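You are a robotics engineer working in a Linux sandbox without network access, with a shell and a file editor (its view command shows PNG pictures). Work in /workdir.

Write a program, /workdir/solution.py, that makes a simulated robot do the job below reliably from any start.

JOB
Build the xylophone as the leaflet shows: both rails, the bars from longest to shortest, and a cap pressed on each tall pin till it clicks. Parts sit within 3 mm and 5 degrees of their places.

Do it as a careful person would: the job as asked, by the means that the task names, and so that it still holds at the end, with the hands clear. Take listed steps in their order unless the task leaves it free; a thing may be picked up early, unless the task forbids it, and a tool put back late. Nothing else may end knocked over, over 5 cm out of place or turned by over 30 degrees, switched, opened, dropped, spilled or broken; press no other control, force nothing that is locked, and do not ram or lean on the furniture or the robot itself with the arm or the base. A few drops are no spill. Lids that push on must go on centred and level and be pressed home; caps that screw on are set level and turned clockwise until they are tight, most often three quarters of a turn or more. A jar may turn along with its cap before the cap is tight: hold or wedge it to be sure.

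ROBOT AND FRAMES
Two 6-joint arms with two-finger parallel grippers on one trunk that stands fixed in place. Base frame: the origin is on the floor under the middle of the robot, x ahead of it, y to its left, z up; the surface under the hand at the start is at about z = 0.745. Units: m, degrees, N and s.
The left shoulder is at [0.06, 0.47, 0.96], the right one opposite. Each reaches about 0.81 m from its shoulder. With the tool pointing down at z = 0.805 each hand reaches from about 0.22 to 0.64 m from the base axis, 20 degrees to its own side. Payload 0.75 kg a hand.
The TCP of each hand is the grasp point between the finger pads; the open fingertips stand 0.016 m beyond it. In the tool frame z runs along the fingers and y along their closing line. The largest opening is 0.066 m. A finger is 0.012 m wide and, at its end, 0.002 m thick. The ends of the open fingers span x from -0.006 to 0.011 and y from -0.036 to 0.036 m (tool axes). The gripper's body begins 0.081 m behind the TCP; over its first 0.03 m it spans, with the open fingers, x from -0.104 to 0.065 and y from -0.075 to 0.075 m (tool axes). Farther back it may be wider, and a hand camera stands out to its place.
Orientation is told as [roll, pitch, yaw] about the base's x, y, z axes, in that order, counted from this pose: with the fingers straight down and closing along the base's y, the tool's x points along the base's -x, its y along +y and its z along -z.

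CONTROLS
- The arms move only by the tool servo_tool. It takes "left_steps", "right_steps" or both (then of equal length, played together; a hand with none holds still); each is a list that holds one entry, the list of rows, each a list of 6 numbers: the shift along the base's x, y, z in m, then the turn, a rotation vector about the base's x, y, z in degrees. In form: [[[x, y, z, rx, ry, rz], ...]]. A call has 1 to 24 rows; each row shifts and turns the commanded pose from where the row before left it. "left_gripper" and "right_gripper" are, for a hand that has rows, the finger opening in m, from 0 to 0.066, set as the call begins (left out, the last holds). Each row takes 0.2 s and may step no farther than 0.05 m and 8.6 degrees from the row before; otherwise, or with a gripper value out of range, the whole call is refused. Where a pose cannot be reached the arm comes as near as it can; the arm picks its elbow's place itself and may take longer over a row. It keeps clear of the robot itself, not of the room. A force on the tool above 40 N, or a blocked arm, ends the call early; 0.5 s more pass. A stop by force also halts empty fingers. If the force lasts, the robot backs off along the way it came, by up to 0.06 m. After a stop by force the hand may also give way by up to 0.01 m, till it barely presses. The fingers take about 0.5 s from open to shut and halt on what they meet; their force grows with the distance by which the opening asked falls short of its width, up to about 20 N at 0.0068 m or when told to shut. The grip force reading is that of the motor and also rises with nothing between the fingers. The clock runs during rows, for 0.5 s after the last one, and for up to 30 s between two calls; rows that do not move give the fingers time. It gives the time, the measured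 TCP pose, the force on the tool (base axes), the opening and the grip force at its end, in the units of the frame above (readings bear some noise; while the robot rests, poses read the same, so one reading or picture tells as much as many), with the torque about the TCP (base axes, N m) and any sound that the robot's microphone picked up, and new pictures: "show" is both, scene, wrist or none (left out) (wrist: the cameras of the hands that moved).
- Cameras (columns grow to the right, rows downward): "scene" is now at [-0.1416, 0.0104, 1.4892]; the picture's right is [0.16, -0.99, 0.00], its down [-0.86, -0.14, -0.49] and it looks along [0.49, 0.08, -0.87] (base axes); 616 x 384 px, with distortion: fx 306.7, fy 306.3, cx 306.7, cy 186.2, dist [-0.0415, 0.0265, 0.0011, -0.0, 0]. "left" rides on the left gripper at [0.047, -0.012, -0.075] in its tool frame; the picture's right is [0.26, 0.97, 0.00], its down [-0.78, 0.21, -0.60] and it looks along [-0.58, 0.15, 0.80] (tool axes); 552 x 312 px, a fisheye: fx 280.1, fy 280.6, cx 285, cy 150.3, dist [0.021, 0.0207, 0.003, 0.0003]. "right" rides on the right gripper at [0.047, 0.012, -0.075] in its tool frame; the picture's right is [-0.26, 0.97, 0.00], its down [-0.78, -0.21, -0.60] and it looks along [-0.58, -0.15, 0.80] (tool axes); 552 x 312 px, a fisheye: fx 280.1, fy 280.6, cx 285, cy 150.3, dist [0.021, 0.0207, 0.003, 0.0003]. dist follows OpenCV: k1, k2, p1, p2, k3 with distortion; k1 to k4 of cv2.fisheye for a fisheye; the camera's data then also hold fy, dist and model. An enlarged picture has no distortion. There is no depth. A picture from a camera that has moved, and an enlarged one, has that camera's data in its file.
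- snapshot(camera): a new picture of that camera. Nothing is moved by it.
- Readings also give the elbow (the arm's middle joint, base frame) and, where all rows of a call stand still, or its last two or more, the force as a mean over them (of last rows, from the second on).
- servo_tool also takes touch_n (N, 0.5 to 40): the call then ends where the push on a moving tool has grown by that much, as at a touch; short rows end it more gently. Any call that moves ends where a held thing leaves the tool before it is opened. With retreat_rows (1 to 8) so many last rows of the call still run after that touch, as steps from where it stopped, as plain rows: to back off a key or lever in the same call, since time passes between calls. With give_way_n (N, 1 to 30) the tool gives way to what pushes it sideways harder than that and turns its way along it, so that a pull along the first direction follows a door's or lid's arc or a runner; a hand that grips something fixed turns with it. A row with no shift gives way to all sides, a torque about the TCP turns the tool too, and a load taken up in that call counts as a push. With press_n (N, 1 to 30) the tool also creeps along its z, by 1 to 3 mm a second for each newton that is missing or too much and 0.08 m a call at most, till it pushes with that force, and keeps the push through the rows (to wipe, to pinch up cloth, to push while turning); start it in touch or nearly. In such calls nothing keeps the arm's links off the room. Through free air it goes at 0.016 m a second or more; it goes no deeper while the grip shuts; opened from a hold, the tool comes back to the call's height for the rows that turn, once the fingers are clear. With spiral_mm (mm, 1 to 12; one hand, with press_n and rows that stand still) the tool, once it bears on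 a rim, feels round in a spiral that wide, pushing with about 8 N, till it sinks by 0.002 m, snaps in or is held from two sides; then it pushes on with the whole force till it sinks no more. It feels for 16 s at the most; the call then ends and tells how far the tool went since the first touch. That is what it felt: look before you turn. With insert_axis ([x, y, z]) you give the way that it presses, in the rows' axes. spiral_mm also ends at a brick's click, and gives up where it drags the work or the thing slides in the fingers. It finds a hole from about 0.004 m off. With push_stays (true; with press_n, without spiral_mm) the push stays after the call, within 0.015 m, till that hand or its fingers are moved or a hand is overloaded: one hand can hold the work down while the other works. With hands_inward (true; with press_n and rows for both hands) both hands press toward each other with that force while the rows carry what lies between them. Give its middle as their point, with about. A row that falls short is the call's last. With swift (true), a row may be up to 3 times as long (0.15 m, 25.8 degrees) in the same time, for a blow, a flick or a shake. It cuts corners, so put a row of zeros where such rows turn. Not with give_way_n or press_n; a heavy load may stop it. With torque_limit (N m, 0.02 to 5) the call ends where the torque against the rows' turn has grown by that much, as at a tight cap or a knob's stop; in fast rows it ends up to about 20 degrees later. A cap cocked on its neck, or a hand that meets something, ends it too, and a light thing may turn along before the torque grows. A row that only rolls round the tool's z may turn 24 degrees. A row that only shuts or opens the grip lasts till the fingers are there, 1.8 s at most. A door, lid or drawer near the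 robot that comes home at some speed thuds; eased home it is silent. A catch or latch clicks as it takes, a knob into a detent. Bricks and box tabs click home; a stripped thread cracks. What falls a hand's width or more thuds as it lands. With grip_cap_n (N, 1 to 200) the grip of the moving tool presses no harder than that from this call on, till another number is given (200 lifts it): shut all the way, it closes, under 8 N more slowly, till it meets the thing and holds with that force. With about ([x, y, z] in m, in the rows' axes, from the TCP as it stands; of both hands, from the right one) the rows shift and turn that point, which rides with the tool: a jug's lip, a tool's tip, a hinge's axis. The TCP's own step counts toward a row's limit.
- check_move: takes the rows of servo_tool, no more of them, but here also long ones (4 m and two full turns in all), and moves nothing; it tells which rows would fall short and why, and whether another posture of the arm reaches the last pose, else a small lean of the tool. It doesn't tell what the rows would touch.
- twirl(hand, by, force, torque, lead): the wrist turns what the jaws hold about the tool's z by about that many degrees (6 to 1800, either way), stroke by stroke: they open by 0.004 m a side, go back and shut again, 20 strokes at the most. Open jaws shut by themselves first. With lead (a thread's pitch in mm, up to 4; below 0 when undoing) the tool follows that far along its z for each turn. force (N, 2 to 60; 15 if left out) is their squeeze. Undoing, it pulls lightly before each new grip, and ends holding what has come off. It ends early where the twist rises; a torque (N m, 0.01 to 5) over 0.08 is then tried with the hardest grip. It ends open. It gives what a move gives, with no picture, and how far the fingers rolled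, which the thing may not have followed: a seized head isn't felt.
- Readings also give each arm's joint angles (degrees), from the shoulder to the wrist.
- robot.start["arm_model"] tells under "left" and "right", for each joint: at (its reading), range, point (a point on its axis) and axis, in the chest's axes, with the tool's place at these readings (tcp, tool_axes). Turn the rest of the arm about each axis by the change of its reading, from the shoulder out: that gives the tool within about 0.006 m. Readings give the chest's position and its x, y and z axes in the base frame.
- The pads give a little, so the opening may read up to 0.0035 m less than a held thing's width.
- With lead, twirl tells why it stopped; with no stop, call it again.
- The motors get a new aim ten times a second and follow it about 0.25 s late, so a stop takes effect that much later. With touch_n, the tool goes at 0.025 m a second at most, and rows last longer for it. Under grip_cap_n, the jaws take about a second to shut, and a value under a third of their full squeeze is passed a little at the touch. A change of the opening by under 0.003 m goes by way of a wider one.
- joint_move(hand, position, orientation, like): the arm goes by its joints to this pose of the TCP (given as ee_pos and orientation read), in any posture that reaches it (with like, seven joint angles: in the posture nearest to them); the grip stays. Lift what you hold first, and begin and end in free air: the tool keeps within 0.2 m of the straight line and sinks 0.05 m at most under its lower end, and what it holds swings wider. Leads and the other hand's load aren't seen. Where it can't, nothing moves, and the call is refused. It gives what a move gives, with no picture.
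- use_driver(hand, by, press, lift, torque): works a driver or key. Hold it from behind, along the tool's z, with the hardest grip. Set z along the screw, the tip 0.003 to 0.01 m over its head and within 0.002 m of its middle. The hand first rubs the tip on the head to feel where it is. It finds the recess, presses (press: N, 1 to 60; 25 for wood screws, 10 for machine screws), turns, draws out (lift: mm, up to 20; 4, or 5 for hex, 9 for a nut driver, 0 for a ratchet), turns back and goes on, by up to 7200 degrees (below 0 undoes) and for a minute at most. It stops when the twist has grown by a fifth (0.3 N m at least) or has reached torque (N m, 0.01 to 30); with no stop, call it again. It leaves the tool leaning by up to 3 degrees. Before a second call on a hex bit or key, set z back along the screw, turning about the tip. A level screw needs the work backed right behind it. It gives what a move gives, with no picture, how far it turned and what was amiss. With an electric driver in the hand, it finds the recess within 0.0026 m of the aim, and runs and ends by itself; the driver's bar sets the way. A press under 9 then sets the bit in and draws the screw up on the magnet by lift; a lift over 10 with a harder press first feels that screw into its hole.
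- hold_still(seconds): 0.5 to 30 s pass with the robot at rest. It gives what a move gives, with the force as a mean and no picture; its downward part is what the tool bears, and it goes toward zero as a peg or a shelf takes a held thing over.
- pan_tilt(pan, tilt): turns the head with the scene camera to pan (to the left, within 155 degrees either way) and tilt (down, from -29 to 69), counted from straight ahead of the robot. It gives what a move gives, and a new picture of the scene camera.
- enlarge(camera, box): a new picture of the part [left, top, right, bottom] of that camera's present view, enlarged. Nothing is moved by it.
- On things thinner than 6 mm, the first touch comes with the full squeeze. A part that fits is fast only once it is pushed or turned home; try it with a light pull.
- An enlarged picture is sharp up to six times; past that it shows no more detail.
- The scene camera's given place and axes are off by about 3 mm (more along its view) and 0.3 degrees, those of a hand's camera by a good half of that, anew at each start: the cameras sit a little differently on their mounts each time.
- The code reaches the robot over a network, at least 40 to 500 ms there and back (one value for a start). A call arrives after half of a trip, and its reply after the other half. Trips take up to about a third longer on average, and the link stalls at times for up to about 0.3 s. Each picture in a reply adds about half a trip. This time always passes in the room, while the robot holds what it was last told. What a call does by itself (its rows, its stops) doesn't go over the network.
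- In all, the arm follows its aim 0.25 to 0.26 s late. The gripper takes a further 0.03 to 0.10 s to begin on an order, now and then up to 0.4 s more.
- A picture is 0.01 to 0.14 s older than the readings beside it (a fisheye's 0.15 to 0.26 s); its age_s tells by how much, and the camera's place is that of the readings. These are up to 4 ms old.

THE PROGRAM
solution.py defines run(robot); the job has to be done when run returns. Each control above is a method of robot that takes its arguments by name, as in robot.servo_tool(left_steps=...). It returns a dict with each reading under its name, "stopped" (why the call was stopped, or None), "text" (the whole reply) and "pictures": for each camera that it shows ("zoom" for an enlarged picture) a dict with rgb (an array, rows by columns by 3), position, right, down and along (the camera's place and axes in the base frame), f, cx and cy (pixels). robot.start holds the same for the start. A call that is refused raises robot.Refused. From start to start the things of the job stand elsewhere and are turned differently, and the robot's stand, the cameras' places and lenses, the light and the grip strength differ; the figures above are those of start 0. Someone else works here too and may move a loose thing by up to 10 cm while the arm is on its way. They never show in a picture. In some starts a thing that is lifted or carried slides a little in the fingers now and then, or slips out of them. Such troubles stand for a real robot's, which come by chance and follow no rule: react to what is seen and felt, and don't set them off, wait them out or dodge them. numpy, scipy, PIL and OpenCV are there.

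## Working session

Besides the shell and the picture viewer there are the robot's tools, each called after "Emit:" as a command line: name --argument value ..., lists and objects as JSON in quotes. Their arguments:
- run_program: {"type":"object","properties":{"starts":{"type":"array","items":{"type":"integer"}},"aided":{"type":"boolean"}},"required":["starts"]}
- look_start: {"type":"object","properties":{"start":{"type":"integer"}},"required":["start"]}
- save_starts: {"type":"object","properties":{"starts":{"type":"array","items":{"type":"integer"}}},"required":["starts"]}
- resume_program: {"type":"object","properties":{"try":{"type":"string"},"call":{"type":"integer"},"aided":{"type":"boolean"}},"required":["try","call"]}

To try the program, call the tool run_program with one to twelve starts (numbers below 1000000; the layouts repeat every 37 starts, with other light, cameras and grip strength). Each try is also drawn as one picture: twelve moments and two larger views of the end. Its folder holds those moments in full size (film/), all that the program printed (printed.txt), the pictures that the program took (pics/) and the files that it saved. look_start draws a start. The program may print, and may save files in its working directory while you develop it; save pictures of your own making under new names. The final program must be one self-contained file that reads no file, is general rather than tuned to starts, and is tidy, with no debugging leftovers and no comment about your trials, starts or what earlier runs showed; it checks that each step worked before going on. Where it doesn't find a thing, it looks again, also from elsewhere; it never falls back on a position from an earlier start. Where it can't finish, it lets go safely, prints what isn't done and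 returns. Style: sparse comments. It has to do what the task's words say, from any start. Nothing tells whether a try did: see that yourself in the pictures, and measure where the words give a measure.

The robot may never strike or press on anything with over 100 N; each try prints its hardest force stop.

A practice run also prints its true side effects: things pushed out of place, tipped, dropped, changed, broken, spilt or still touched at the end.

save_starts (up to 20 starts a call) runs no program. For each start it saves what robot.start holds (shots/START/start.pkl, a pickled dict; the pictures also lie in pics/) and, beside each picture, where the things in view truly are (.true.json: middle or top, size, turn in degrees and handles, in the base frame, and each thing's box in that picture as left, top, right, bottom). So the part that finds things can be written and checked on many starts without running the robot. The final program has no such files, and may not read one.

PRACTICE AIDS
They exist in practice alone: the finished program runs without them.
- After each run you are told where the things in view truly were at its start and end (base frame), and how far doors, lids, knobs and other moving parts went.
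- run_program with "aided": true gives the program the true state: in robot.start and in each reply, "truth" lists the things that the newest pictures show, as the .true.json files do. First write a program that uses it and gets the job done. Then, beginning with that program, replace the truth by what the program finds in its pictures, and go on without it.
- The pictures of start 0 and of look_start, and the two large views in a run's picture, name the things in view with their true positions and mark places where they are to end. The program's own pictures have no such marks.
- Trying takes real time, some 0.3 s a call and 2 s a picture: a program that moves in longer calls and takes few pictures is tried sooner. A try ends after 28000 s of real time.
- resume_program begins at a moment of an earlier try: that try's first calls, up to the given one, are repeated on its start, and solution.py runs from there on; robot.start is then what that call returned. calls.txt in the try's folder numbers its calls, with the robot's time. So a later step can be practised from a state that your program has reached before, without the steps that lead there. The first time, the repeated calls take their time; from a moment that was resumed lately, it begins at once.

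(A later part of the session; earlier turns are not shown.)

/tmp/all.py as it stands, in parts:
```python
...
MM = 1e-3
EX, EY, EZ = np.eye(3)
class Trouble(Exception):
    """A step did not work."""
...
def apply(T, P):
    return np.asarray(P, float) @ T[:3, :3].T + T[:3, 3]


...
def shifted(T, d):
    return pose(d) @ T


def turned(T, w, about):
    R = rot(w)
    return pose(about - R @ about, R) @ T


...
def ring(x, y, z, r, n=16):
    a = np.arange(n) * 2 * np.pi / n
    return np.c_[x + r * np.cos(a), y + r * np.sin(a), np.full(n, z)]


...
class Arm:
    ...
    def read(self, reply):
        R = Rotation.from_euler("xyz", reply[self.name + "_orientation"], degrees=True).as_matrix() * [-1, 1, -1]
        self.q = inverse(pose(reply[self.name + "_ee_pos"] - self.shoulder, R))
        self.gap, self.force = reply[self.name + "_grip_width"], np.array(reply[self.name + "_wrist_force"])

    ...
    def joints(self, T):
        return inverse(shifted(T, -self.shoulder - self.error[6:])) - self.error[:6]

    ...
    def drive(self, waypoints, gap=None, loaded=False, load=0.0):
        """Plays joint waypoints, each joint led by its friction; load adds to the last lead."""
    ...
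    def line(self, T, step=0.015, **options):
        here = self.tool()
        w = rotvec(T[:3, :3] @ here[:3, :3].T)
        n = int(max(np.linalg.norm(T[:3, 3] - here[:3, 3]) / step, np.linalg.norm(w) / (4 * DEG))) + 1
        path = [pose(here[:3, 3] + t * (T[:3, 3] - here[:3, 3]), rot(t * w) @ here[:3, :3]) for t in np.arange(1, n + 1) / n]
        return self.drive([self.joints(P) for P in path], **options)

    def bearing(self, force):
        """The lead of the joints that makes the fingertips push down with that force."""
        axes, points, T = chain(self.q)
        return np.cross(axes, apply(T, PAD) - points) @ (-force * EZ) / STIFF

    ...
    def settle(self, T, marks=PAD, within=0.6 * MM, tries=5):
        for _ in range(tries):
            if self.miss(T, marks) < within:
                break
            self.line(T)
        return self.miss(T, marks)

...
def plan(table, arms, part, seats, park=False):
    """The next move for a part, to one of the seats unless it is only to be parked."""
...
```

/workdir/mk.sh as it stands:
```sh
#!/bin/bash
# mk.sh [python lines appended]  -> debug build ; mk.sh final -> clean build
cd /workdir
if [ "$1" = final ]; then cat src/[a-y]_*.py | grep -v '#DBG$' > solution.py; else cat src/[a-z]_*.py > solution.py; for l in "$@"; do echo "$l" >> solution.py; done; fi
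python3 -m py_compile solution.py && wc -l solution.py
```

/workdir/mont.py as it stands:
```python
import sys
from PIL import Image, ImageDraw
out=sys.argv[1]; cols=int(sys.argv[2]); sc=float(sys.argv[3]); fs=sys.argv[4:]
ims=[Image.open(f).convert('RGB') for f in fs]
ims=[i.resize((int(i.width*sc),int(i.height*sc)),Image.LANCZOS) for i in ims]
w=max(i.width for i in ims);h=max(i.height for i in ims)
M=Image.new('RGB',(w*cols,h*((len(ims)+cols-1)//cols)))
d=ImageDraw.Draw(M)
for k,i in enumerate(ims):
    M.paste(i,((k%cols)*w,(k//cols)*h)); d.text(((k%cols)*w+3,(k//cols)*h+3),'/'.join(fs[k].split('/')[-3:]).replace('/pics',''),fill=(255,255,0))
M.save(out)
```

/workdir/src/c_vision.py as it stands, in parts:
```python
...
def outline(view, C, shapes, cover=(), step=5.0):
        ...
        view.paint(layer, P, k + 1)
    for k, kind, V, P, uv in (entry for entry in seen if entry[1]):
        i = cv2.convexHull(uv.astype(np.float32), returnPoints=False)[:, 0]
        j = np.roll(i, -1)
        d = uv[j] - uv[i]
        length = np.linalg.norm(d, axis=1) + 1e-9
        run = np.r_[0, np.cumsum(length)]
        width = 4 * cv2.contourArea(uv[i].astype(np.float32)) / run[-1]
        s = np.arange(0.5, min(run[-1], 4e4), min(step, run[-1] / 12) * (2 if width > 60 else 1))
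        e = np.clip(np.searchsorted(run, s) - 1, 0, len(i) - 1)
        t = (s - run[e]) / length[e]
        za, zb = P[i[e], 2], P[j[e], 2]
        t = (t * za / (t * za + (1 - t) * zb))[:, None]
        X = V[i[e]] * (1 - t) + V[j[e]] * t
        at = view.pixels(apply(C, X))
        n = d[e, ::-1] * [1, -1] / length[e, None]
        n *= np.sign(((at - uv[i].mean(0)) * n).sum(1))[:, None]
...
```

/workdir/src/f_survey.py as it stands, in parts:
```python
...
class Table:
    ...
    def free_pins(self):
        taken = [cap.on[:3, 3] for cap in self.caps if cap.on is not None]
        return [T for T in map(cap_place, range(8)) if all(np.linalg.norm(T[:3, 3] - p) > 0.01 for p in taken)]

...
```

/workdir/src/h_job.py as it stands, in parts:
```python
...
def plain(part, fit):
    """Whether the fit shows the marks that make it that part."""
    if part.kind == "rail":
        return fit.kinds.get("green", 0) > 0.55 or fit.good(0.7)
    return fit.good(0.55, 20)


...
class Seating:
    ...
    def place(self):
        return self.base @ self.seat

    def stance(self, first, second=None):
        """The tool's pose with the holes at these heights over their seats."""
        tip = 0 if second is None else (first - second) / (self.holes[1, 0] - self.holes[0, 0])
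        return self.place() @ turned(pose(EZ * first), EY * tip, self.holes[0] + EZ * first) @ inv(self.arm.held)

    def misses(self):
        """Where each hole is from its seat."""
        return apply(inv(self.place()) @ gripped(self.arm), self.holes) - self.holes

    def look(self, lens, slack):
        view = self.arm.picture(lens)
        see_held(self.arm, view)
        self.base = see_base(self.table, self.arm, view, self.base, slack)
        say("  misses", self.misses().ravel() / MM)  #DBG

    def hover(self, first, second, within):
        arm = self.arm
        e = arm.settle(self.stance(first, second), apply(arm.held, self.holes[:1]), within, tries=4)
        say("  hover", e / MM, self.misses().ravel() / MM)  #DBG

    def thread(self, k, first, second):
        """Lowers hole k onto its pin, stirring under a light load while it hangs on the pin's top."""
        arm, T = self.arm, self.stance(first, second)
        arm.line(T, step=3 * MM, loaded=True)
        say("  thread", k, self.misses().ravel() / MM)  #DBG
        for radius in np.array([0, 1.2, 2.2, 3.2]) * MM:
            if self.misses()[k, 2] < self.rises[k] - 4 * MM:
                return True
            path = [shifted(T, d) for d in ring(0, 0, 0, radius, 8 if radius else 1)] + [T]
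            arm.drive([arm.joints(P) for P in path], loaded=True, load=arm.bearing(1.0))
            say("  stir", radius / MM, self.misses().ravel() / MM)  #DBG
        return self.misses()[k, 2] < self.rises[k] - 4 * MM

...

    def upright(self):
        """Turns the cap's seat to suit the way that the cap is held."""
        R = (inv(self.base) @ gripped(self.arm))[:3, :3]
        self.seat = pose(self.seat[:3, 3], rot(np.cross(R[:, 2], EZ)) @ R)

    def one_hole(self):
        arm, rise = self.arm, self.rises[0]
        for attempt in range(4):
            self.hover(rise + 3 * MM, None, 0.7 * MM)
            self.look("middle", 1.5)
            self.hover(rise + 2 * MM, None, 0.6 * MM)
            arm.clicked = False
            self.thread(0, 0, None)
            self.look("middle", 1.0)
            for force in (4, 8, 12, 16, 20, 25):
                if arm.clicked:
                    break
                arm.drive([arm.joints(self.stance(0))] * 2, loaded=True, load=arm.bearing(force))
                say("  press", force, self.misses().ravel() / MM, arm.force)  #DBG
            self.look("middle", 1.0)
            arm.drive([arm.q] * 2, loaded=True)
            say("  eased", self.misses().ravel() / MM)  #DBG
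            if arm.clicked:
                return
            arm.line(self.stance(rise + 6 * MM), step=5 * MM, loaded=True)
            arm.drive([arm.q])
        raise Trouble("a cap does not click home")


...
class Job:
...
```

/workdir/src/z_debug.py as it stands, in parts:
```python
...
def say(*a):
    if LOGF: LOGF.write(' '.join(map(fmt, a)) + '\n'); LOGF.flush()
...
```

```bash
cd /workdir; grep -v '^  pic' runs/017_start0/log.txt | cut -c1-150
```

```text
travel left 27 [-1.1 0.6 -1.1 0.2 -0.1 -0.0]
travel right 21 [0.0 -0.2 0.6 -0.2 0.2 -0.0]
survey 18 loose; 8 caps []
MOVE the maple rail right from 0.418,-0.023,0.756 t1 to seat u-91 z9 l30 c0 gap30 call13 t13
travel right 26 [-1.7 -1.9 -0.9 0.3 -0.1 -0.1]
fingers 0.91 92 [45.6 11.2 -72.0]
orient 0.88 551 [2.9 -10.5 -0.5 0.0 0.4 -2.6] True [-0.8 -0.1 0.0 0.2 0.9 1.2] [-0.8 0.5 0.1]
travel right 32 [0.9 1.8 0.3 -0.2 -0.1 -0.2]
orient 0.86 752 [-1.1 -0.7 -1.4 -0.7 0.4 0.2] True [-0.4 0.1 0.1 -0.2 0.9 1.9] [1.0 -0.2 1.4]
travel right 25 [1.5 0.3 0.1 -0.0 0.1 0.0]
orient 0.80 742 [-0.3 0.3 -0.2 -0.0 -0.1 -0.1] True [-0.4 0.1 0.0 -0.2 1.0 1.9] [0.7 -0.3 1.4]
travel right 27 [0.7 0.2 -0.8 -0.0 0.2 -0.4]
orient 0.87 550 [0.8 -0.7 0.2 -0.0 -0.2 0.1] True
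sight the maple rail 0.95 327 0.44 bra:0.82 gre:0.95 hol:1.00 map:1.00 [0.3 0.3 0.1 0.1 -0.0 -0.1]
  at grip 0.31 [-0.0 0.1 0.5 0.1 -0.2 -0.4]
  gripped 17.50 [0.7 0.1 0.7 -0.0 0.1 -0.3]
held 0.84 225 0.58 bra:0.65 gre:0.87 hol:0.59 map:1.00 [-0.1 -0.1 0.6 -0.5 -0.0 -0.0] gap 17.50
travel right 10 [3.7 3.3 -0.7 -0.5 0.2 -0.1]
held 0.67 201 0.50 bra:0.79 gre:0.92 hol:0.64 map:0.14 [-0.0 -0.0 -0.1 -0.4 -0.2 -0.1] gap 17.50
base 1.00 64 0.14 woo:1.00 [0.0 -0.7 0.5 0.0 0.0 -0.1] sd [0.4 1.0 0.7 0.2]
  misses [-2.2 3.3 27.0 -2.2 4.1 26.5]
  hover 0.23 [0.1 0.2 17.2 -0.1 -0.8 26.4]
held 0.67 202 0.53 bra:0.80 gre:0.94 hol:0.57 map:0.10 [-0.0 0.0 0.0 -0.1 0.0 -0.0] gap 17.50
base 1.00 64 0.15 woo:1.00 [0.1 -0.4 0.1 0.0 -0.0 -0.1] sd [0.4 0.9 0.6 0.2]
  misses [0.7 0.1 17.2 0.5 -0.7 26.8]
  hover 0.53 [0.5 -0.1 16.4 0.2 -1.0 27.4]
  thread 0 [0.9 -0.9 12.6 0.5 -0.9 26.8]
  stir 0.00 [0.8 -0.8 11.7 0.4 0.6 26.5]
  stir 1.20 [0.1 0.5 9.2 -0.3 -0.8 22.5]
  second [-0.0 0.4 9.1 -0.4 0.3 22.9]
  lowered [-0.6 0.1 10.8 -0.6 -0.3 13.4]
  sway 1.50 [0.1 -0.2 10.7 0.1 0.0 11.9]
held 0.67 204 0.51 bra:0.80 gre:0.95 hol:0.43 map:0.11 [0.0 -0.1 -0.0 0.5 2.6 0.1] gap 17.50
base 1.00 65 0.13 woo:1.00 [-0.0 0.1 -0.1 0.0 0.0 -0.0] sd [0.3 0.8 0.5 0.2]
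  misses [-0.4 -0.4 12.5 -0.7 0.4 2.0]
held 0.66 203 0.49 bra:0.79 gre:0.94 hol:0.36 map:0.12 [-0.0 0.0 -0.0 -0.0 0.7 -0.2] gap 17.50
base 1.00 63 0.11 woo:1.00 [0.3 -0.3 0.1 0.0 0.0 -0.0] sd [0.4 1.0 0.6 0.2]
  misses [-0.5 -0.4 20.3 -0.5 -0.5 20.5]
  hover 0.20 [-0.1 0.1 17.1 -0.3 -0.4 26.4]
held 0.68 216 0.50 bra:0.87 gre:0.91 hol:0.47 map:0.13 [0.1 -0.0 -0.2 0.1 5.0 0.2] gap 17.40
base 1.00 63 0.13 woo:1.00 [-0.2 -0.0 -0.1 0.0 0.0 -0.0] sd [0.4 0.8 0.6 0.2]
  misses [-0.7 -0.3 20.2 -1.1 0.2 7.4]
  hover 0.59 [0.5 0.1 16.4 0.3 0.1 27.5]
  thread 0 [2.2 -0.6 12.9 1.8 -1.5 27.2]
  stir 0.00 [2.1 -0.6 11.4 1.7 0.5 25.8]
  stir 1.20 [2.6 -0.4 11.3 2.1 -1.3 26.4]
  stir 2.20 [0.3 0.5 10.0 -0.0 -0.7 23.4]
  stir 3.20 [0.5 -0.7 9.6 0.2 -0.2 23.0]
  second [0.7 -0.7 9.1 0.3 -0.5 22.5]
  lowered [0.3 -0.7 10.5 0.3 -1.4 14.0]
  sway 1.50 [0.4 -0.4 10.2 0.4 -1.8 11.8]
held 0.64 216 0.47 bra:0.86 gre:0.85 hol:0.62 map:0.08 [-0.0 -0.1 0.1 -0.3 2.9 0.7] gap 17.90
base 0.98 64 0.10 dow:0.00 woo:1.00 [0.6 0.0 -0.5 -0.0 -0.0 0.0] sd [0.3 0.7 0.5 0.2]
  misses [-0.1 -0.4 12.6 -0.3 0.9 1.6]
held 0.63 213 0.44 bra:0.82 gre:0.84 hol:0.44 map:0.08 [0.0 -0.1 -0.1 0.2 1.4 0.1] gap 17.90
base 0.98 82 0.34 dow:0.95 woo:0.98 [0.2 -0.2 0.2 -0.0 -0.0 0.2] sd [0.4 0.8 0.7 0.2]
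  misses [1.5 0.2 21.4 1.5 -1.5 19.1]
  hover 0.52 [0.2 0.5 17.0 -0.1 -0.2 27.9]
held 0.63 213 0.45 bra:0.85 gre:0.84 hol:0.38 map:0.07 [0.0 0.0 0.0 0.1 0.0 0.0] gap 17.90
base 0.94 78 0.31 dow:0.94 woo:0.94 [-0.3 0.2 -0.2 -0.0 0.0 -0.0] sd [0.4 0.7 0.6 0.2]
  misses [0.0 0.1 17.2 -0.2 -0.4 28.2]
  hover 0.61 [0.0 0.1 17.2 -0.2 -0.4 28.2]
  thread 0 [-0.0 0.0 5.2 -0.3 -0.4 17.7]
  second [0.0 0.4 4.6 -0.3 0.2 16.5]
  lowered [-0.1 -0.4 6.2 -0.1 -1.9 7.8]
  sway 1.50 [-0.1 -0.5 5.4 -0.1 -0.4 5.7]
held 0.65 213 0.48 bra:0.82 gre:0.93 hol:0.44 map:0.02 [-0.1 0.1 0.1 -0.1 -1.8 -0.2] gap 17.10
base 1.00 77 0.31 dow:1.00 woo:1.00 [0.2 -0.2 -0.4 -0.1 -0.0 -0.0] sd [0.3 0.6 0.5 0.2]
  misses [0.2 0.0 4.7 0.1 -0.8 13.4]
  second [0.4 0.5 5.1 0.1 1.2 16.4]
  lowered [0.1 0.8 6.4 0.0 -0.0 8.2]
  sway 3.00 [0.3 0.4 3.7 0.3 1.0 3.8]
held 0.65 213 0.46 bra:0.82 gre:0.90 hol:0.56 map:0.05 [-0.0 -0.1 -0.0 -0.1 -0.0 0.0] gap 17.10
base 0.98 65 0.15 dow:0.50 woo:1.00 [-0.1 0.3 0.3 0.0 0.0 -0.0] sd [0.3 0.7 0.5 0.2]
  misses [0.1 0.1 3.4 0.1 1.0 3.5]
  home [0.2 -0.1 0.3 0.2 -0.0 -0.1]
check 0.66 220 bra:0.89 gre:0.90 hol:1.00 map:0.00 [0.4 0.2 0.3 -0.5 0.1 0.0]
MOVE the walnut rail left from 0.365,-0.023,0.756 t0 to seat u-91 z9 l30 c0 gap30 call92 t146
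travel right 20 [0.9 0.5 2.4 -0.0 0.4 0.1]
travel left 26 [-3.2 0.5 -0.3 -0.1 0.1 0.2]
fingers 0.93 91 [49.5 -12.6 -77.3]
orient 0.85 764 [2.3 -5.0 3.2 1.5 -1.1 -2.4] True [-0.8 0.2 -0.2 1.5 0.1 1.2] [0.8 -1.2 0.4]
travel left 33 [-0.1 0.7 0.3 -0.2 0.1 0.2]
orient 0.81 640 [0.8 -0.3 -0.5 0.4 -0.4 -0.2] True [-0.8 0.2 -0.1 1.6 -0.1 1.3] [0.4 -1.9 0.4]
travel left 24 [0.7 -0.6 0.1 0.3 -0.0 0.1]
orient 0.85 599 [0.1 -0.9 0.3 -0.1 0.2 0.3] True [-0.7 0.1 -0.0 1.6 -0.1 1.3] [0.4 -2.8 0.4]
travel left 27 [-0.5 0.0 1.1 0.1 0.0 0.2]
orient 0.71 333 [1.6 -0.3 -0.5 0.3 0.1 0.1] True
sight the walnut rail 0.86 300 0.49 bra:0.80 gre:0.91 hol:1.00 wal:0.81 [-0.3 -1.0 0.2 0.3 -0.0 0.0]
  at grip 0.41 [-0.4 0.2 0.5 0.2 -0.3 0.3]
  gripped 17.40 [0.8 -0.2 0.8 0.3 0.0 0.2]
held 0.78 243 0.64 bra:0.58 gre:0.84 hol:0.65 wal:0.91 [0.1 0.0 -0.1 -0.4 0.1 -0.2] gap 17.40
travel left 8 [0.5 -3.1 -0.2 0.2 0.1 -0.2]
held 0.79 245 0.51 bra:0.84 gre:0.76 hol:0.46 wal:0.83 [0.1 0.1 0.3 0.0 -0.3 0.1] gap 17.40
base 0.78 172 0.51 bra:0.94 gre:0.94 hol:1.00 map:0.35 woo:0.00 [-0.2 0.2 -0.4 0.0 -0.0 0.2] sd [0.3 0.4 0.6 0.2]
  misses [-0.1 -2.5 30.2 -0.1 -4.5 31.0]
  hover 0.56 [0.2 0.5 16.7 0.0 2.0 27.4]
  searched for the held part
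held 0.76 235 0.49 bra:0.85 gre:0.62 hol:0.23 wal:1.00 [-0.0 0.1 -0.2 0.1 -0.0 -0.0] gap 17.40
base 0.79 231 0.51 bra:0.92 gre:0.87 hol:1.00 map:0.37 woo:0.94 [-0.8 0.0 0.2 -0.0 0.0 -0.1] sd [0.2 0.2 0.3 0.1]
  misses [0.3 1.3 16.3 0.1 3.2 27.0]
  hover 0.74 [-0.2 -0.4 14.7 -0.4 -1.0 24.5]
  thread 0 [-0.1 -0.1 6.6 -0.4 -1.3 18.6]
  second [-0.1 -0.1 6.4 -0.4 -0.9 18.4]
  lowered [-0.1 -0.2 6.1 -0.1 -0.5 7.6]
  sway 1.50 [-0.2 -0.2 5.7 -0.2 -0.4 6.7]
held 0.79 245 0.55 bra:0.80 gre:0.69 hol:0.69 wal:0.97 [-0.0 0.0 0.0 0.2 0.3 0.0] gap 17.40
base 0.77 244 0.52 bra:0.86 gre:0.86 hol:0.93 map:0.33 woo:0.97 [-0.2 0.3 0.1 -0.0 -0.0 0.1] sd [0.2 0.2 0.3 0.1]
  misses [-0.0 0.1 5.8 -0.0 -0.2 5.6]
  home [0.7 0.1 0.5 0.7 -0.7 2.1]
check 0.88 265 bra:0.91 gre:0.80 hol:0.75 wal:0.99 [0.8 0.3 1.5 -0.2 0.0 -0.1]
MOVE bar 1 left from 0.621,0.284,0.756 t0 to seat u0 z9 l25 c0 gap38 call133 t221
travel left 28 [0.1 -0.5 0.5 0.1 -0.0 -0.2]
orient 0.99 181 [-0.1 0.9 0.7 -0.5 -0.2 0.4] True
sight bar 1 0.99 128 0.35 hol:1.00 red:0.99 [-0.5 -0.5 -0.3 -1.5 -0.3 -0.3]
  at grip 0.53 [-0.6 -0.2 0.6 -0.0 0.2 0.1]
  gripped 25.20 [-0.8 -0.4 0.6 0.1 0.2 0.1]
held 0.94 119 0.40 hol:0.75 red:1.00 [-0.6 0.4 0.9 1.7 0.1 0.3] gap 25.20
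travel left 13 [-3.7 -1.4 3.5 0.7 -0.1 0.5]
held 0.95 101 0.33 hol:0.79 red:1.00 [0.0 -0.0 -0.6 0.7 -0.2 0.0] gap 25.20
base 0.59 185 0.35 bra:0.91 gre:0.77 hol:1.00 map:0.00 wal:0.91 woo:1.00 [-0.1 0.5 0.1 -0.0 -0.0 0.2] sd [0.4 0.4 0.7 0.1]
  misses [2.1 -1.9 39.9 2.0 -2.0 40.4]
  hover 0.47 [-0.3 -0.3 23.6 -0.3 -0.7 23.9]
held 0.94 119 0.36 hol:0.78 red:0.99 [-0.1 -0.0 0.4 0.6 0.1 -0.0] gap 25.20
base 0.61 126 0.58 bra:0.86 gre:0.75 hol:0.00 map:0.00 wal:0.83 woo:0.89 [-0.3 -0.2 0.1 -0.0 -0.0 0.0] sd [0.3 0.2 0.4 0.2]
  misses [-0.3 0.2 23.5 -0.3 -0.3 23.4]
  hover 0.83 [-0.3 0.2 23.5 -0.3 -0.3 23.4]
  thread 0 [0.4 0.2 11.2 0.4 -0.1 12.4]
  second [0.3 0.2 9.6 0.2 -0.0 11.0]
  lowered [-0.3 0.3 5.0 -0.3 -0.0 3.0]
  sway 1.50 [0.9 0.3 6.3 0.9 0.2 4.4]
held 0.92 118 0.25 hol:0.72 red:0.99 [-0.2 0.1 0.2 -0.3 0.0 -0.0] gap 25.20
base 0.57 120 0.50 bra:0.74 gre:0.60 hol:0.71 map:0.00 wal:1.00 woo:0.94 [0.0 0.0 0.2 0.0 -0.0 -0.0] sd [0.2 0.2 0.3 0.2]
  misses [0.7 0.3 6.4 0.6 0.2 4.4]
  home [1.0 0.3 1.0 1.0 0.4 0.5]
check 0.91 125 hol:0.58 red:0.99 [0.8 0.4 0.4 0.8 -0.6 0.1]
MOVE bar 2 left from 0.481,0.273,0.756 t0 to seat u0 z9 l30 c0 gap38 call159 t258
travel left 34 [-0.3 0.0 -0.5 -0.0 0.3 -0.2]
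orient 0.95 264 [0.3 -0.1 0.3 0.1 -0.1 -0.1] True
sight bar 2 1.00 124 0.26 hol:1.00 red:1.00 [-0.1 -0.3 -0.2 -1.0 -0.0 0.1]
  at grip 0.70 [-0.5 0.5 0.1 -0.1 0.1 0.0]
  gripped 25.20 [-1.1 0.2 -0.0 -0.2 0.1 0.0]
held 0.93 118 0.39 hol:0.75 red:0.99 [-0.0 -0.1 1.1 -0.2 0.4 -0.3] gap 25.20
travel left 42 [-1.6 1.6 -0.6 0.0 -0.0 0.1]
held 0.91 90 0.38 hol:0.79 red:0.95 [-0.2 -0.1 -1.2 -0.4 -0.5 0.1] gap 25.20
base 0.74 189 0.41 bra:0.87 gre:0.88 hol:0.85 map:0.04 wal:0.91 woo:1.00 [0.5 0.3 0.0 -0.1 -0.0 0.1] sd [0.3 0.3 0.5 0.1]
  misses [1.1 1.0 34.6 1.1 1.1 35.5]
  hover 1.11 [1.1 0.1 22.9 1.1 0.1 23.1]
held 0.86 108 0.26 hol:0.53 red:0.97 [-0.7 0.1 1.2 -0.0 0.2 -0.0] gap 25.20
base 0.68 151 0.58 bra:0.93 gre:0.77 hol:0.69 map:0.10 wal:0.86 woo:0.98 [-0.3 0.1 -0.3 -0.0 -0.0 0.1] sd [0.2 0.3 0.3 0.2]
  misses [0.7 0.1 24.6 0.7 -0.0 24.4]
  hover 0.63 [0.6 0.0 21.5 0.6 -0.1 21.3]
  thread 0 [1.8 -1.3 18.0 1.8 -0.9 20.7]
  stir 0.00 [1.3 -0.6 15.1 1.3 -0.6 17.8]
  second [-0.1 -0.1 12.6 -0.1 0.1 14.1]
  lowered [-0.0 -1.1 9.7 -0.0 -0.9 8.4]
  sway 1.50 [0.1 -1.0 9.3 0.1 -1.3 8.0]
held 0.86 109 0.25 hol:0.61 red:0.94 [-0.0 -0.1 0.0 -0.0 6.8 0.2] gap 24.90
base 0.62 135 0.51 bra:0.85 gre:0.62 hol:0.83 map:0.02 wal:0.83 woo:0.96 [-0.1 -0.6 -0.0 -0.0 -0.1 -0.0] sd [0.2 0.2 0.3 0.2]
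  misses [-0.2 -0.7 15.0 -1.1 -0.6 2.5]
  home [-0.3 -1.8 1.6 -0.3 -1.2 2.1]
check 0.87 109 hol:0.50 red:0.96 [1.0 -1.3 1.3 -0.4 0.1 0.3]
travel left 27 [-1.4 0.3 0.5 -0.4 0.3 0.1]
EXIT stop
END calls 193 clock 315.30 real 590.85 cpu 34.94
```

```bash
cd /workdir; python3 - <<'E'
p='/workdir/src/h_job.py'; s=open(p).read()
a=s.index('    def thread(self'); b=s.index('    def upright(self')
s=s[:a]+'''    def thread(self, depth):
        """Lowers the part, stirring under a light load while it hangs above that depth."""
        arm, T = self.arm, self.stance(0)
        arm.line(T, step=3 * MM, loaded=True)
        say("  thread", self.misses().ravel() / MM)  #DBG
        for radius in np.array([0, 1.2, 2, 3]) * MM:
            if self.misses()[0, 2] < depth:
                return True
            path = [shifted(T, d) for d in ring(0, 0, 0, radius, 8 if radius else 1)] + [T]
            arm.drive([arm.joints(P) for P in path], loaded=True, load=arm.bearing(2.0))
            say("  stir", radius / MM, self.misses().ravel() / MM)  #DBG
        return self.misses()[0, 2] < depth

    def sway(self, reach):
        """Swings the second hole to and fro about the first while tipping it down."""
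        arm, high = self.arm, self.misses()[1, 2]
        pivot, length = apply(self.place(), self.holes[0]), 2 * abs(self.holes[0, 0])
        swings = [0, 0.35, 0.7, 1, 0.7, 0.35, 0, -0.35, -0.7, -1, -0.7, -0.35, 0, 0]
        path = [turned(self.stance(0, h), EZ * t * reach / length, pivot)
                for t, h in zip(swings, np.linspace(high - 4 * MM, -2 * MM, len(swings)))]
        arm.drive([arm.joints(P) for P in path], loaded=True)
        say("  sway", reach / MM, self.misses().ravel() / MM)  #DBG

    def back_off(self):
        self.arm.line(self.stance(self.rises[0] + 6 * MM), step=4 * MM, loaded=True)
        self.arm.drive([self.arm.q])

    def two_holes(self):
        top, lens = self.rises[0], "wide" if self.part.kind == "rail" else "middle"
        for _ in range(4):
            self.hover(top + 4 * MM, 1.2 * MM)
            self.look(lens, 1.5)
            self.hover(top + 2.5 * MM, 0.9 * MM)
            for reach in np.array([2.5, 4, 5.5, 0]) * MM:
                self.thread(2 * MM)
                self.look(lens, 1.5)
                heights = self.misses()[:, 2]
                if heights.max() < 3 * MM:
                    return
                if heights[0] > top - 2.5 * MM:
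                    break
                if reach and heights[1] > self.rises[1] - 4 * MM:
                    self.sway(reach)
            self.back_off()
        raise Trouble(f"{self.part.name} does not go onto its pins")

'''+s[b:]
s=s.replace('''    def hover(self, first, second, within):
        arm = self.arm
        e = arm.settle(self.stance(first, second), apply(arm.held, self.holes[:1]), within, tries=4)''','''    def hover(self, height, within):
        arm = self.arm
        e = arm.settle(self.stance(height), apply(arm.held, self.holes[:1]), within, tries=4)''')
s=s.replace('''            self.hover(rise + 3 * MM, None, 0.7 * MM)
            self.look("middle", 1.5)
            self.hover(rise + 2 * MM, None, 0.6 * MM)
            arm.clicked = False
            self.thread(0, 0, None)
''','''            self.hover(rise + 3 * MM, 0.9 * MM)
            self.look("middle", 1.5)
            self.hover(rise + 2 * MM, 0.6 * MM)
            arm.clicked = False
            self.thread(4 * MM)
''').replace('''            arm.line(self.stance(rise + 6 * MM), step=5 * MM, loaded=True)
            arm.drive([arm.q])
        raise Trouble("a cap''','''            self.back_off()
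        raise Trouble("a cap''')
open(p,'w').write(s)
E
ls runs/017_start0/state*; cat > /tmp/x.py <<'E'
def nm(self):
    t=self.table; cap=max([c for c in t.caps if c.on is None and c.T[2,3]>.752],key=lambda c:c.T[1,3]); return plan(t,self.arms,cap,t.free_pins()[:1])
Job.next_move=nm
STOP=lambda j: len(j.table.free_pins())==6
E
./mk.sh "$(cat /tmp/x.py)" "RESUME='/workdir/$(ls runs/017_start0/state* | tail -1)'"; tail -4 runs/017_start0/calls.txt; python3 mont.py /tmp/m.png 4 0.7 $(ls runs/017_start0/d*.jpg | tail -12)
```

```text
runs/017_start0/state0013.gz
runs/017_start0/state0092.gz
runs/017_start0/state0133.gz
runs/017_start0/state0159.gz
runs/017_start0/state0191.gz
1678 solution.py
190 308.4 s servo_tool
191 308.5 s enlarge
192 313.2 s servo_tool
193 315.3 s servo_tool
```

View /tmp/m.png

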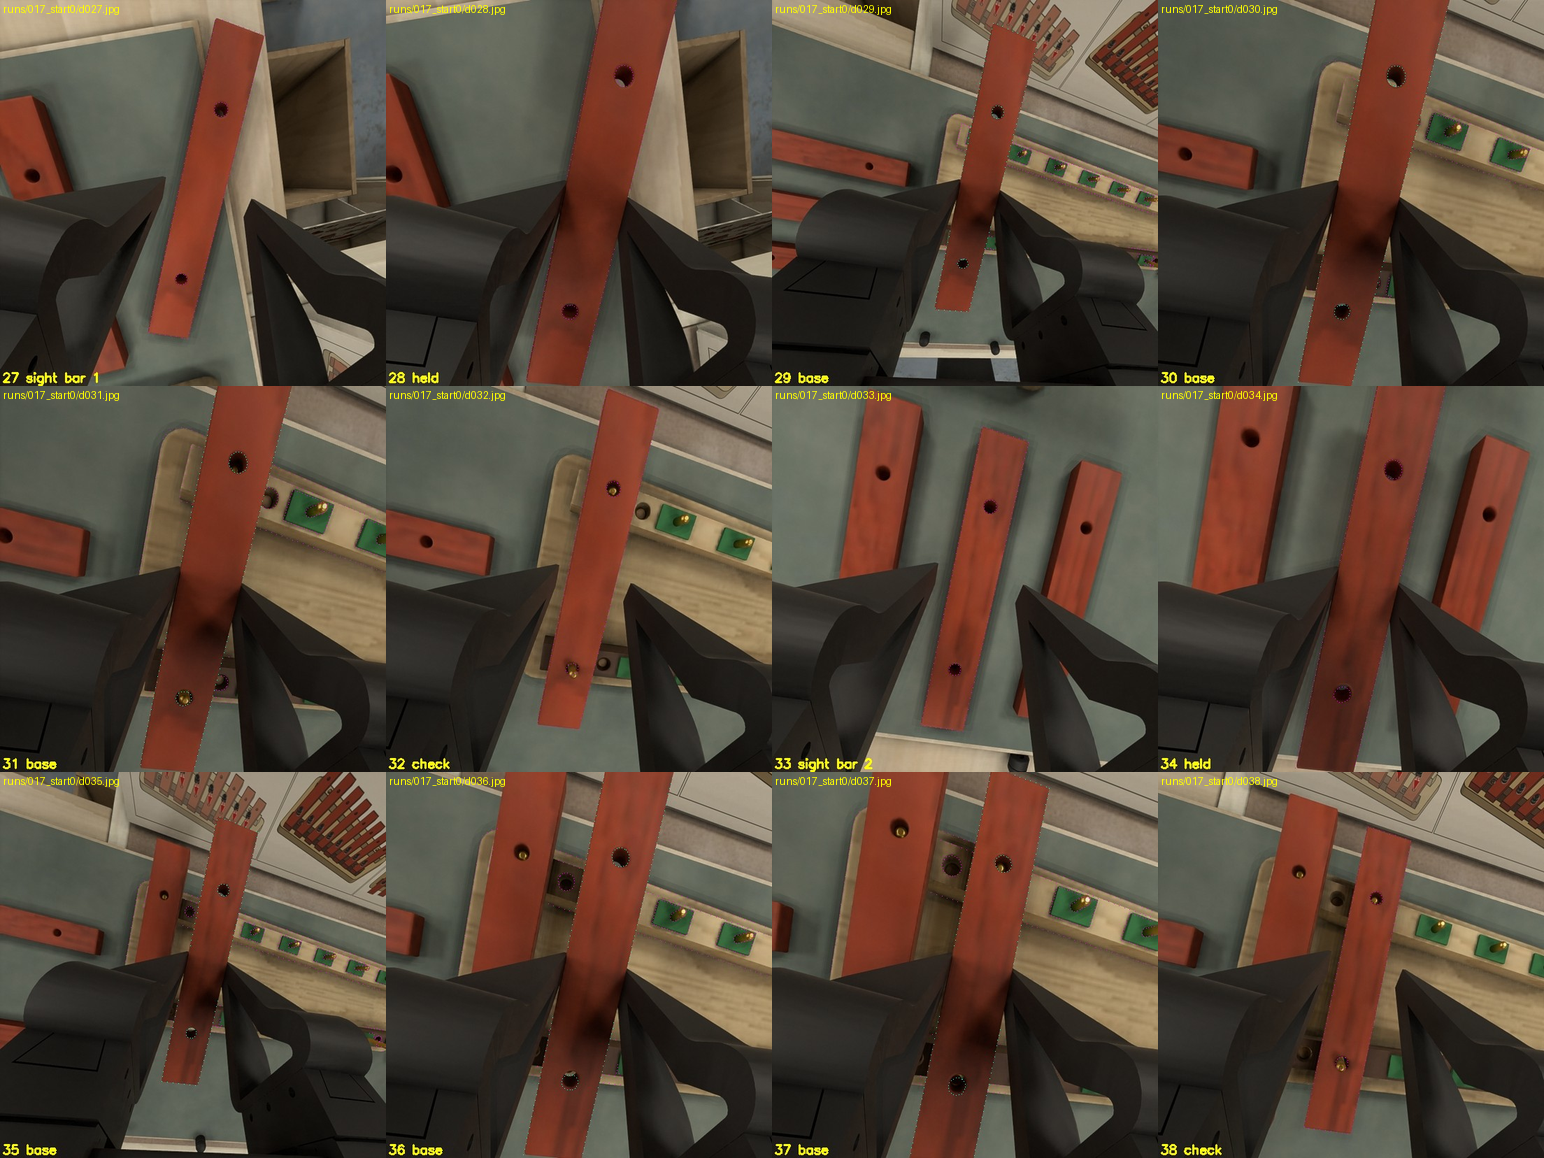

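Emit:
resume_program --try "runs/017_start0" --call 191

```text
start 0: the program ran to its end; ended at 318 s after 11 calls; force stops 0; side effects: xy cap0 is still touched; picture: runs/018_start0/film.png
truly, at the start (base frame, m): xylophone base middle [0.535, -0.02, 0.772], turned -90.0 degrees; walnut pin rail middle [0.365, -0.02, 0.776], turned -90.0 degrees; maple pin rail middle [0.418, -0.02, 0.771], turned -90.0 degrees; longest padauk bar middle [0.62, 0.287, 0.762], turned 65.0 degrees; second padauk bar middle [0.481, 0.276, 0.762], turned -90.0 degrees; third padauk bar middle [0.538, 0.273, 0.762], turned -90.0 degrees; fourth padauk bar middle [0.424, 0.269, 0.762], turned -90.0 degrees; fifth padauk bar middle [0.573, -0.36, 0.762], turned 79.0 degrees; sixth padauk bar middle [0.393, -0.408, 0.762], turned -12.0 degrees; seventh padauk bar middle [0.667, -0.332, 0.758], turned 122.0 degrees; shortest padauk bar middle [0.481, -0.294, 0.762], turned -90.0 degrees; pin cap middle [0.36, 0.184, 0.763], turned -157.0 degrees; pin cap middle [0.306, 0.03, 0.763], turned 110.0 degrees; pin cap middle [0.319, 0.14, 0.763], turned 66.0 degrees; pin cap middle [0.421, 0.389, 0.752], turned -180.0 degrees; pin cap middle [0.326, -0.05, 0.763], turned -55.0 degrees
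truly, at the end (base frame, m): xylophone base middle [0.536, -0.02, 0.772], turned -90.0 degrees; walnut pin rail middle [0.494, -0.019, 0.794], turned -87.0 degrees; maple pin rail middle [0.577, -0.02, 0.789], turned -93.0 degrees; longest padauk bar middle [0.536, 0.128, 0.8], turned 0.0 degrees; second padauk bar middle [0.535, 0.086, 0.8], turned -1.0 degrees; third padauk bar middle [0.538, 0.273, 0.762], turned -90.0 degrees; fourth padauk bar middle [0.424, 0.269, 0.762], turned -90.0 degrees; fifth padauk bar middle [0.573, -0.36, 0.762], turned 79.0 degrees; sixth padauk bar middle [0.393, -0.408, 0.762], turned -11.0 degrees; seventh padauk bar middle [0.667, -0.332, 0.758], turned 122.0 degrees; shortest padauk bar middle [0.481, -0.294, 0.762], turned -90.0 degrees; pin cap middle [0.36, 0.185, 0.784], turned -157.0 degrees; pin cap middle [0.306, 0.03, 0.763], turned 110.0 degrees; pin cap middle [0.319, 0.14, 0.763], turned 67.0 degrees; pin cap middle [0.421, 0.389, 0.752], turned -180.0 degrees; pin cap middle [0.326, -0.05, 0.763], turned -55.0 degrees
exit set aside
```

```bash
cd /workdir; cut -c1-150 runs/018_start0/log.txt;  python3 mont.py /tmp/m.png 2 1 runs/018_start0/d*.jpg
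```

```text
MOVE a cap left from 0.358,0.181,0.756 t0 to seat u-1 z9 l30 c0 gap26 call191 t0
travel left 9 [0.9 -0.8 2.5 0.4 -0.2 0.1]
orient 0.85 107 [-1.7 0.5 2.0 1.1 -0.1 0.1] True
sight a cap 1.00 23 0.49 bla:1.00 [1.0 -1.1 -0.0 -0.0 -0.0 0.0]
  pic 1 sight a cap
  at grip 0.28 [0.3 0.2 -0.3 -0.1 -0.1 0.0]
  gripped 13.30 [0.3 -0.9 -0.5 -0.1 0.0 0.1]
  searched for the held part
held 1.00 18 0.33 bla:1.00 [-0.0 -0.1 -0.0 -0.6 -0.9 -0.1] gap 13.30
  pic 2 held?
TROUBLE a cap is not seen in the fingers
EXIT set aside
END calls 202 clock 318.20 real 18.30 cpu 3.99
```

View /tmp/m.png

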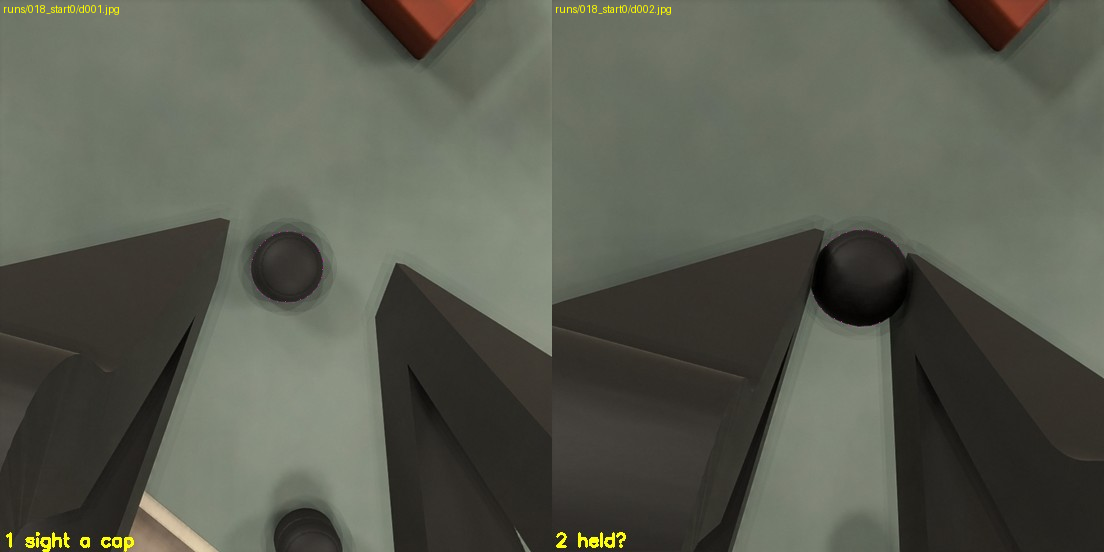

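```bash
cd /workdir; sed -i 's/(2 if width > 60 else 1))/(2 if width > 60 and run[-1] > 500 else 1))/' src/c_vision.py; sed -i 's/return fit.good(0.55, 20)/return fit.good(0.55, 12)/' src/h_job.py; ./mk.sh "$(cat /tmp/x.py)" "RESUME='/workdir/runs/017_start0/state0191.gz'"
```

```text
1678 solution.py
```

Emit:
resume_program --try "runs/017_start0" --call 191

```text
start 0: the program ran to its end; ended at 320 s after 11 calls; force stops 0; side effects: xy cap0 is still touched; picture: runs/019_start0/film.png
truly, at the start (base frame, m): xylophone base middle [0.535, -0.02, 0.772], turned -90.0 degrees; walnut pin rail middle [0.365, -0.02, 0.776], turned -90.0 degrees; maple pin rail middle [0.418, -0.02, 0.771], turned -90.0 degrees; longest padauk bar middle [0.62, 0.287, 0.762], turned 65.0 degrees; second padauk bar middle [0.481, 0.276, 0.762], turned -90.0 degrees; third padauk bar middle [0.538, 0.273, 0.762], turned -90.0 degrees; fourth padauk bar middle [0.424, 0.269, 0.762], turned -90.0 degrees; fifth padauk bar middle [0.573, -0.36, 0.762], turned 79.0 degrees; sixth padauk bar middle [0.393, -0.408, 0.762], turned -12.0 degrees; seventh padauk bar middle [0.667, -0.332, 0.758], turned 122.0 degrees; shortest padauk bar middle [0.481, -0.294, 0.762], turned -90.0 degrees; pin cap middle [0.36, 0.184, 0.763], turned -157.0 degrees; pin cap middle [0.306, 0.03, 0.763], turned 110.0 degrees; pin cap middle [0.319, 0.14, 0.763], turned 66.0 degrees; pin cap middle [0.421, 0.389, 0.752], turned -180.0 degrees; pin cap middle [0.326, -0.05, 0.763], turned -55.0 degrees
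truly, at the end (base frame, m): xylophone base middle [0.536, -0.02, 0.772], turned -90.0 degrees; walnut pin rail middle [0.494, -0.019, 0.794], turned -87.0 degrees; maple pin rail middle [0.577, -0.02, 0.789], turned -93.0 degrees; longest padauk bar middle [0.536, 0.128, 0.8], turned 0.0 degrees; second padauk bar middle [0.535, 0.086, 0.8], turned -1.0 degrees; third padauk bar middle [0.538, 0.273, 0.762], turned -90.0 degrees; fourth padauk bar middle [0.424, 0.269, 0.762], turned -90.0 degrees; fifth padauk bar middle [0.573, -0.36, 0.762], turned 79.0 degrees; sixth padauk bar middle [0.393, -0.408, 0.762], turned -11.0 degrees; seventh padauk bar middle [0.667, -0.332, 0.758], turned 122.0 degrees; shortest padauk bar middle [0.481, -0.294, 0.762], turned -90.0 degrees; pin cap middle [0.488, 0.128, 0.837], turned 172.0 degrees; pin cap middle [0.306, 0.03, 0.763], turned 110.0 degrees; pin cap middle [0.319, 0.14, 0.763], turned 67.0 degrees; pin cap middle [0.421, 0.389, 0.752], turned -180.0 degrees; pin cap middle [0.326, -0.05, 0.763], turned -55.0 degrees
exit set aside
```

```bash
cd /workdir; cut -c1-150 runs/019_start0/log.txt | head -90;  python3 mont.py /tmp/m.png 4 0.7 $(ls runs/019_start0/d*.jpg | head -12)
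```

```text
MOVE a cap left from 0.358,0.181,0.756 t0 to seat u-1 z9 l30 c0 gap26 call191 t0
travel left 9 [0.9 -0.6 3.1 0.3 -0.5 0.1]
orient 0.84 106 [-1.6 0.3 1.8 1.0 -0.1 0.1] True
sight a cap 1.00 46 0.41 bla:1.00 [1.0 -1.2 -0.2 -0.0 -0.0 -0.0]
  pic 1 sight a cap
  at grip 0.66 [-0.2 0.4 -0.7 -0.1 -0.2 -0.1]
  gripped 13.10 [-0.2 0.4 -0.6 -0.2 0.0 0.2]
held 1.00 36 0.34 bla:1.00 [0.0 -0.1 -0.6 -0.2 -0.6 0.1] gap 13.10
  pic 2 held
travel left 9 [-0.7 0.1 -0.5 0.3 -0.2 0.4]
  searched for the held part
held 1.00 8 0.17 bla:1.00 [0.1 0.0 -0.8 -0.2 -1.2 0.0] gap 13.10
  pic 3 held?
TROUBLE a cap is not seen in the fingers
EXIT set aside
END calls 202 clock 319.40 real 20.51 cpu 3.49
```

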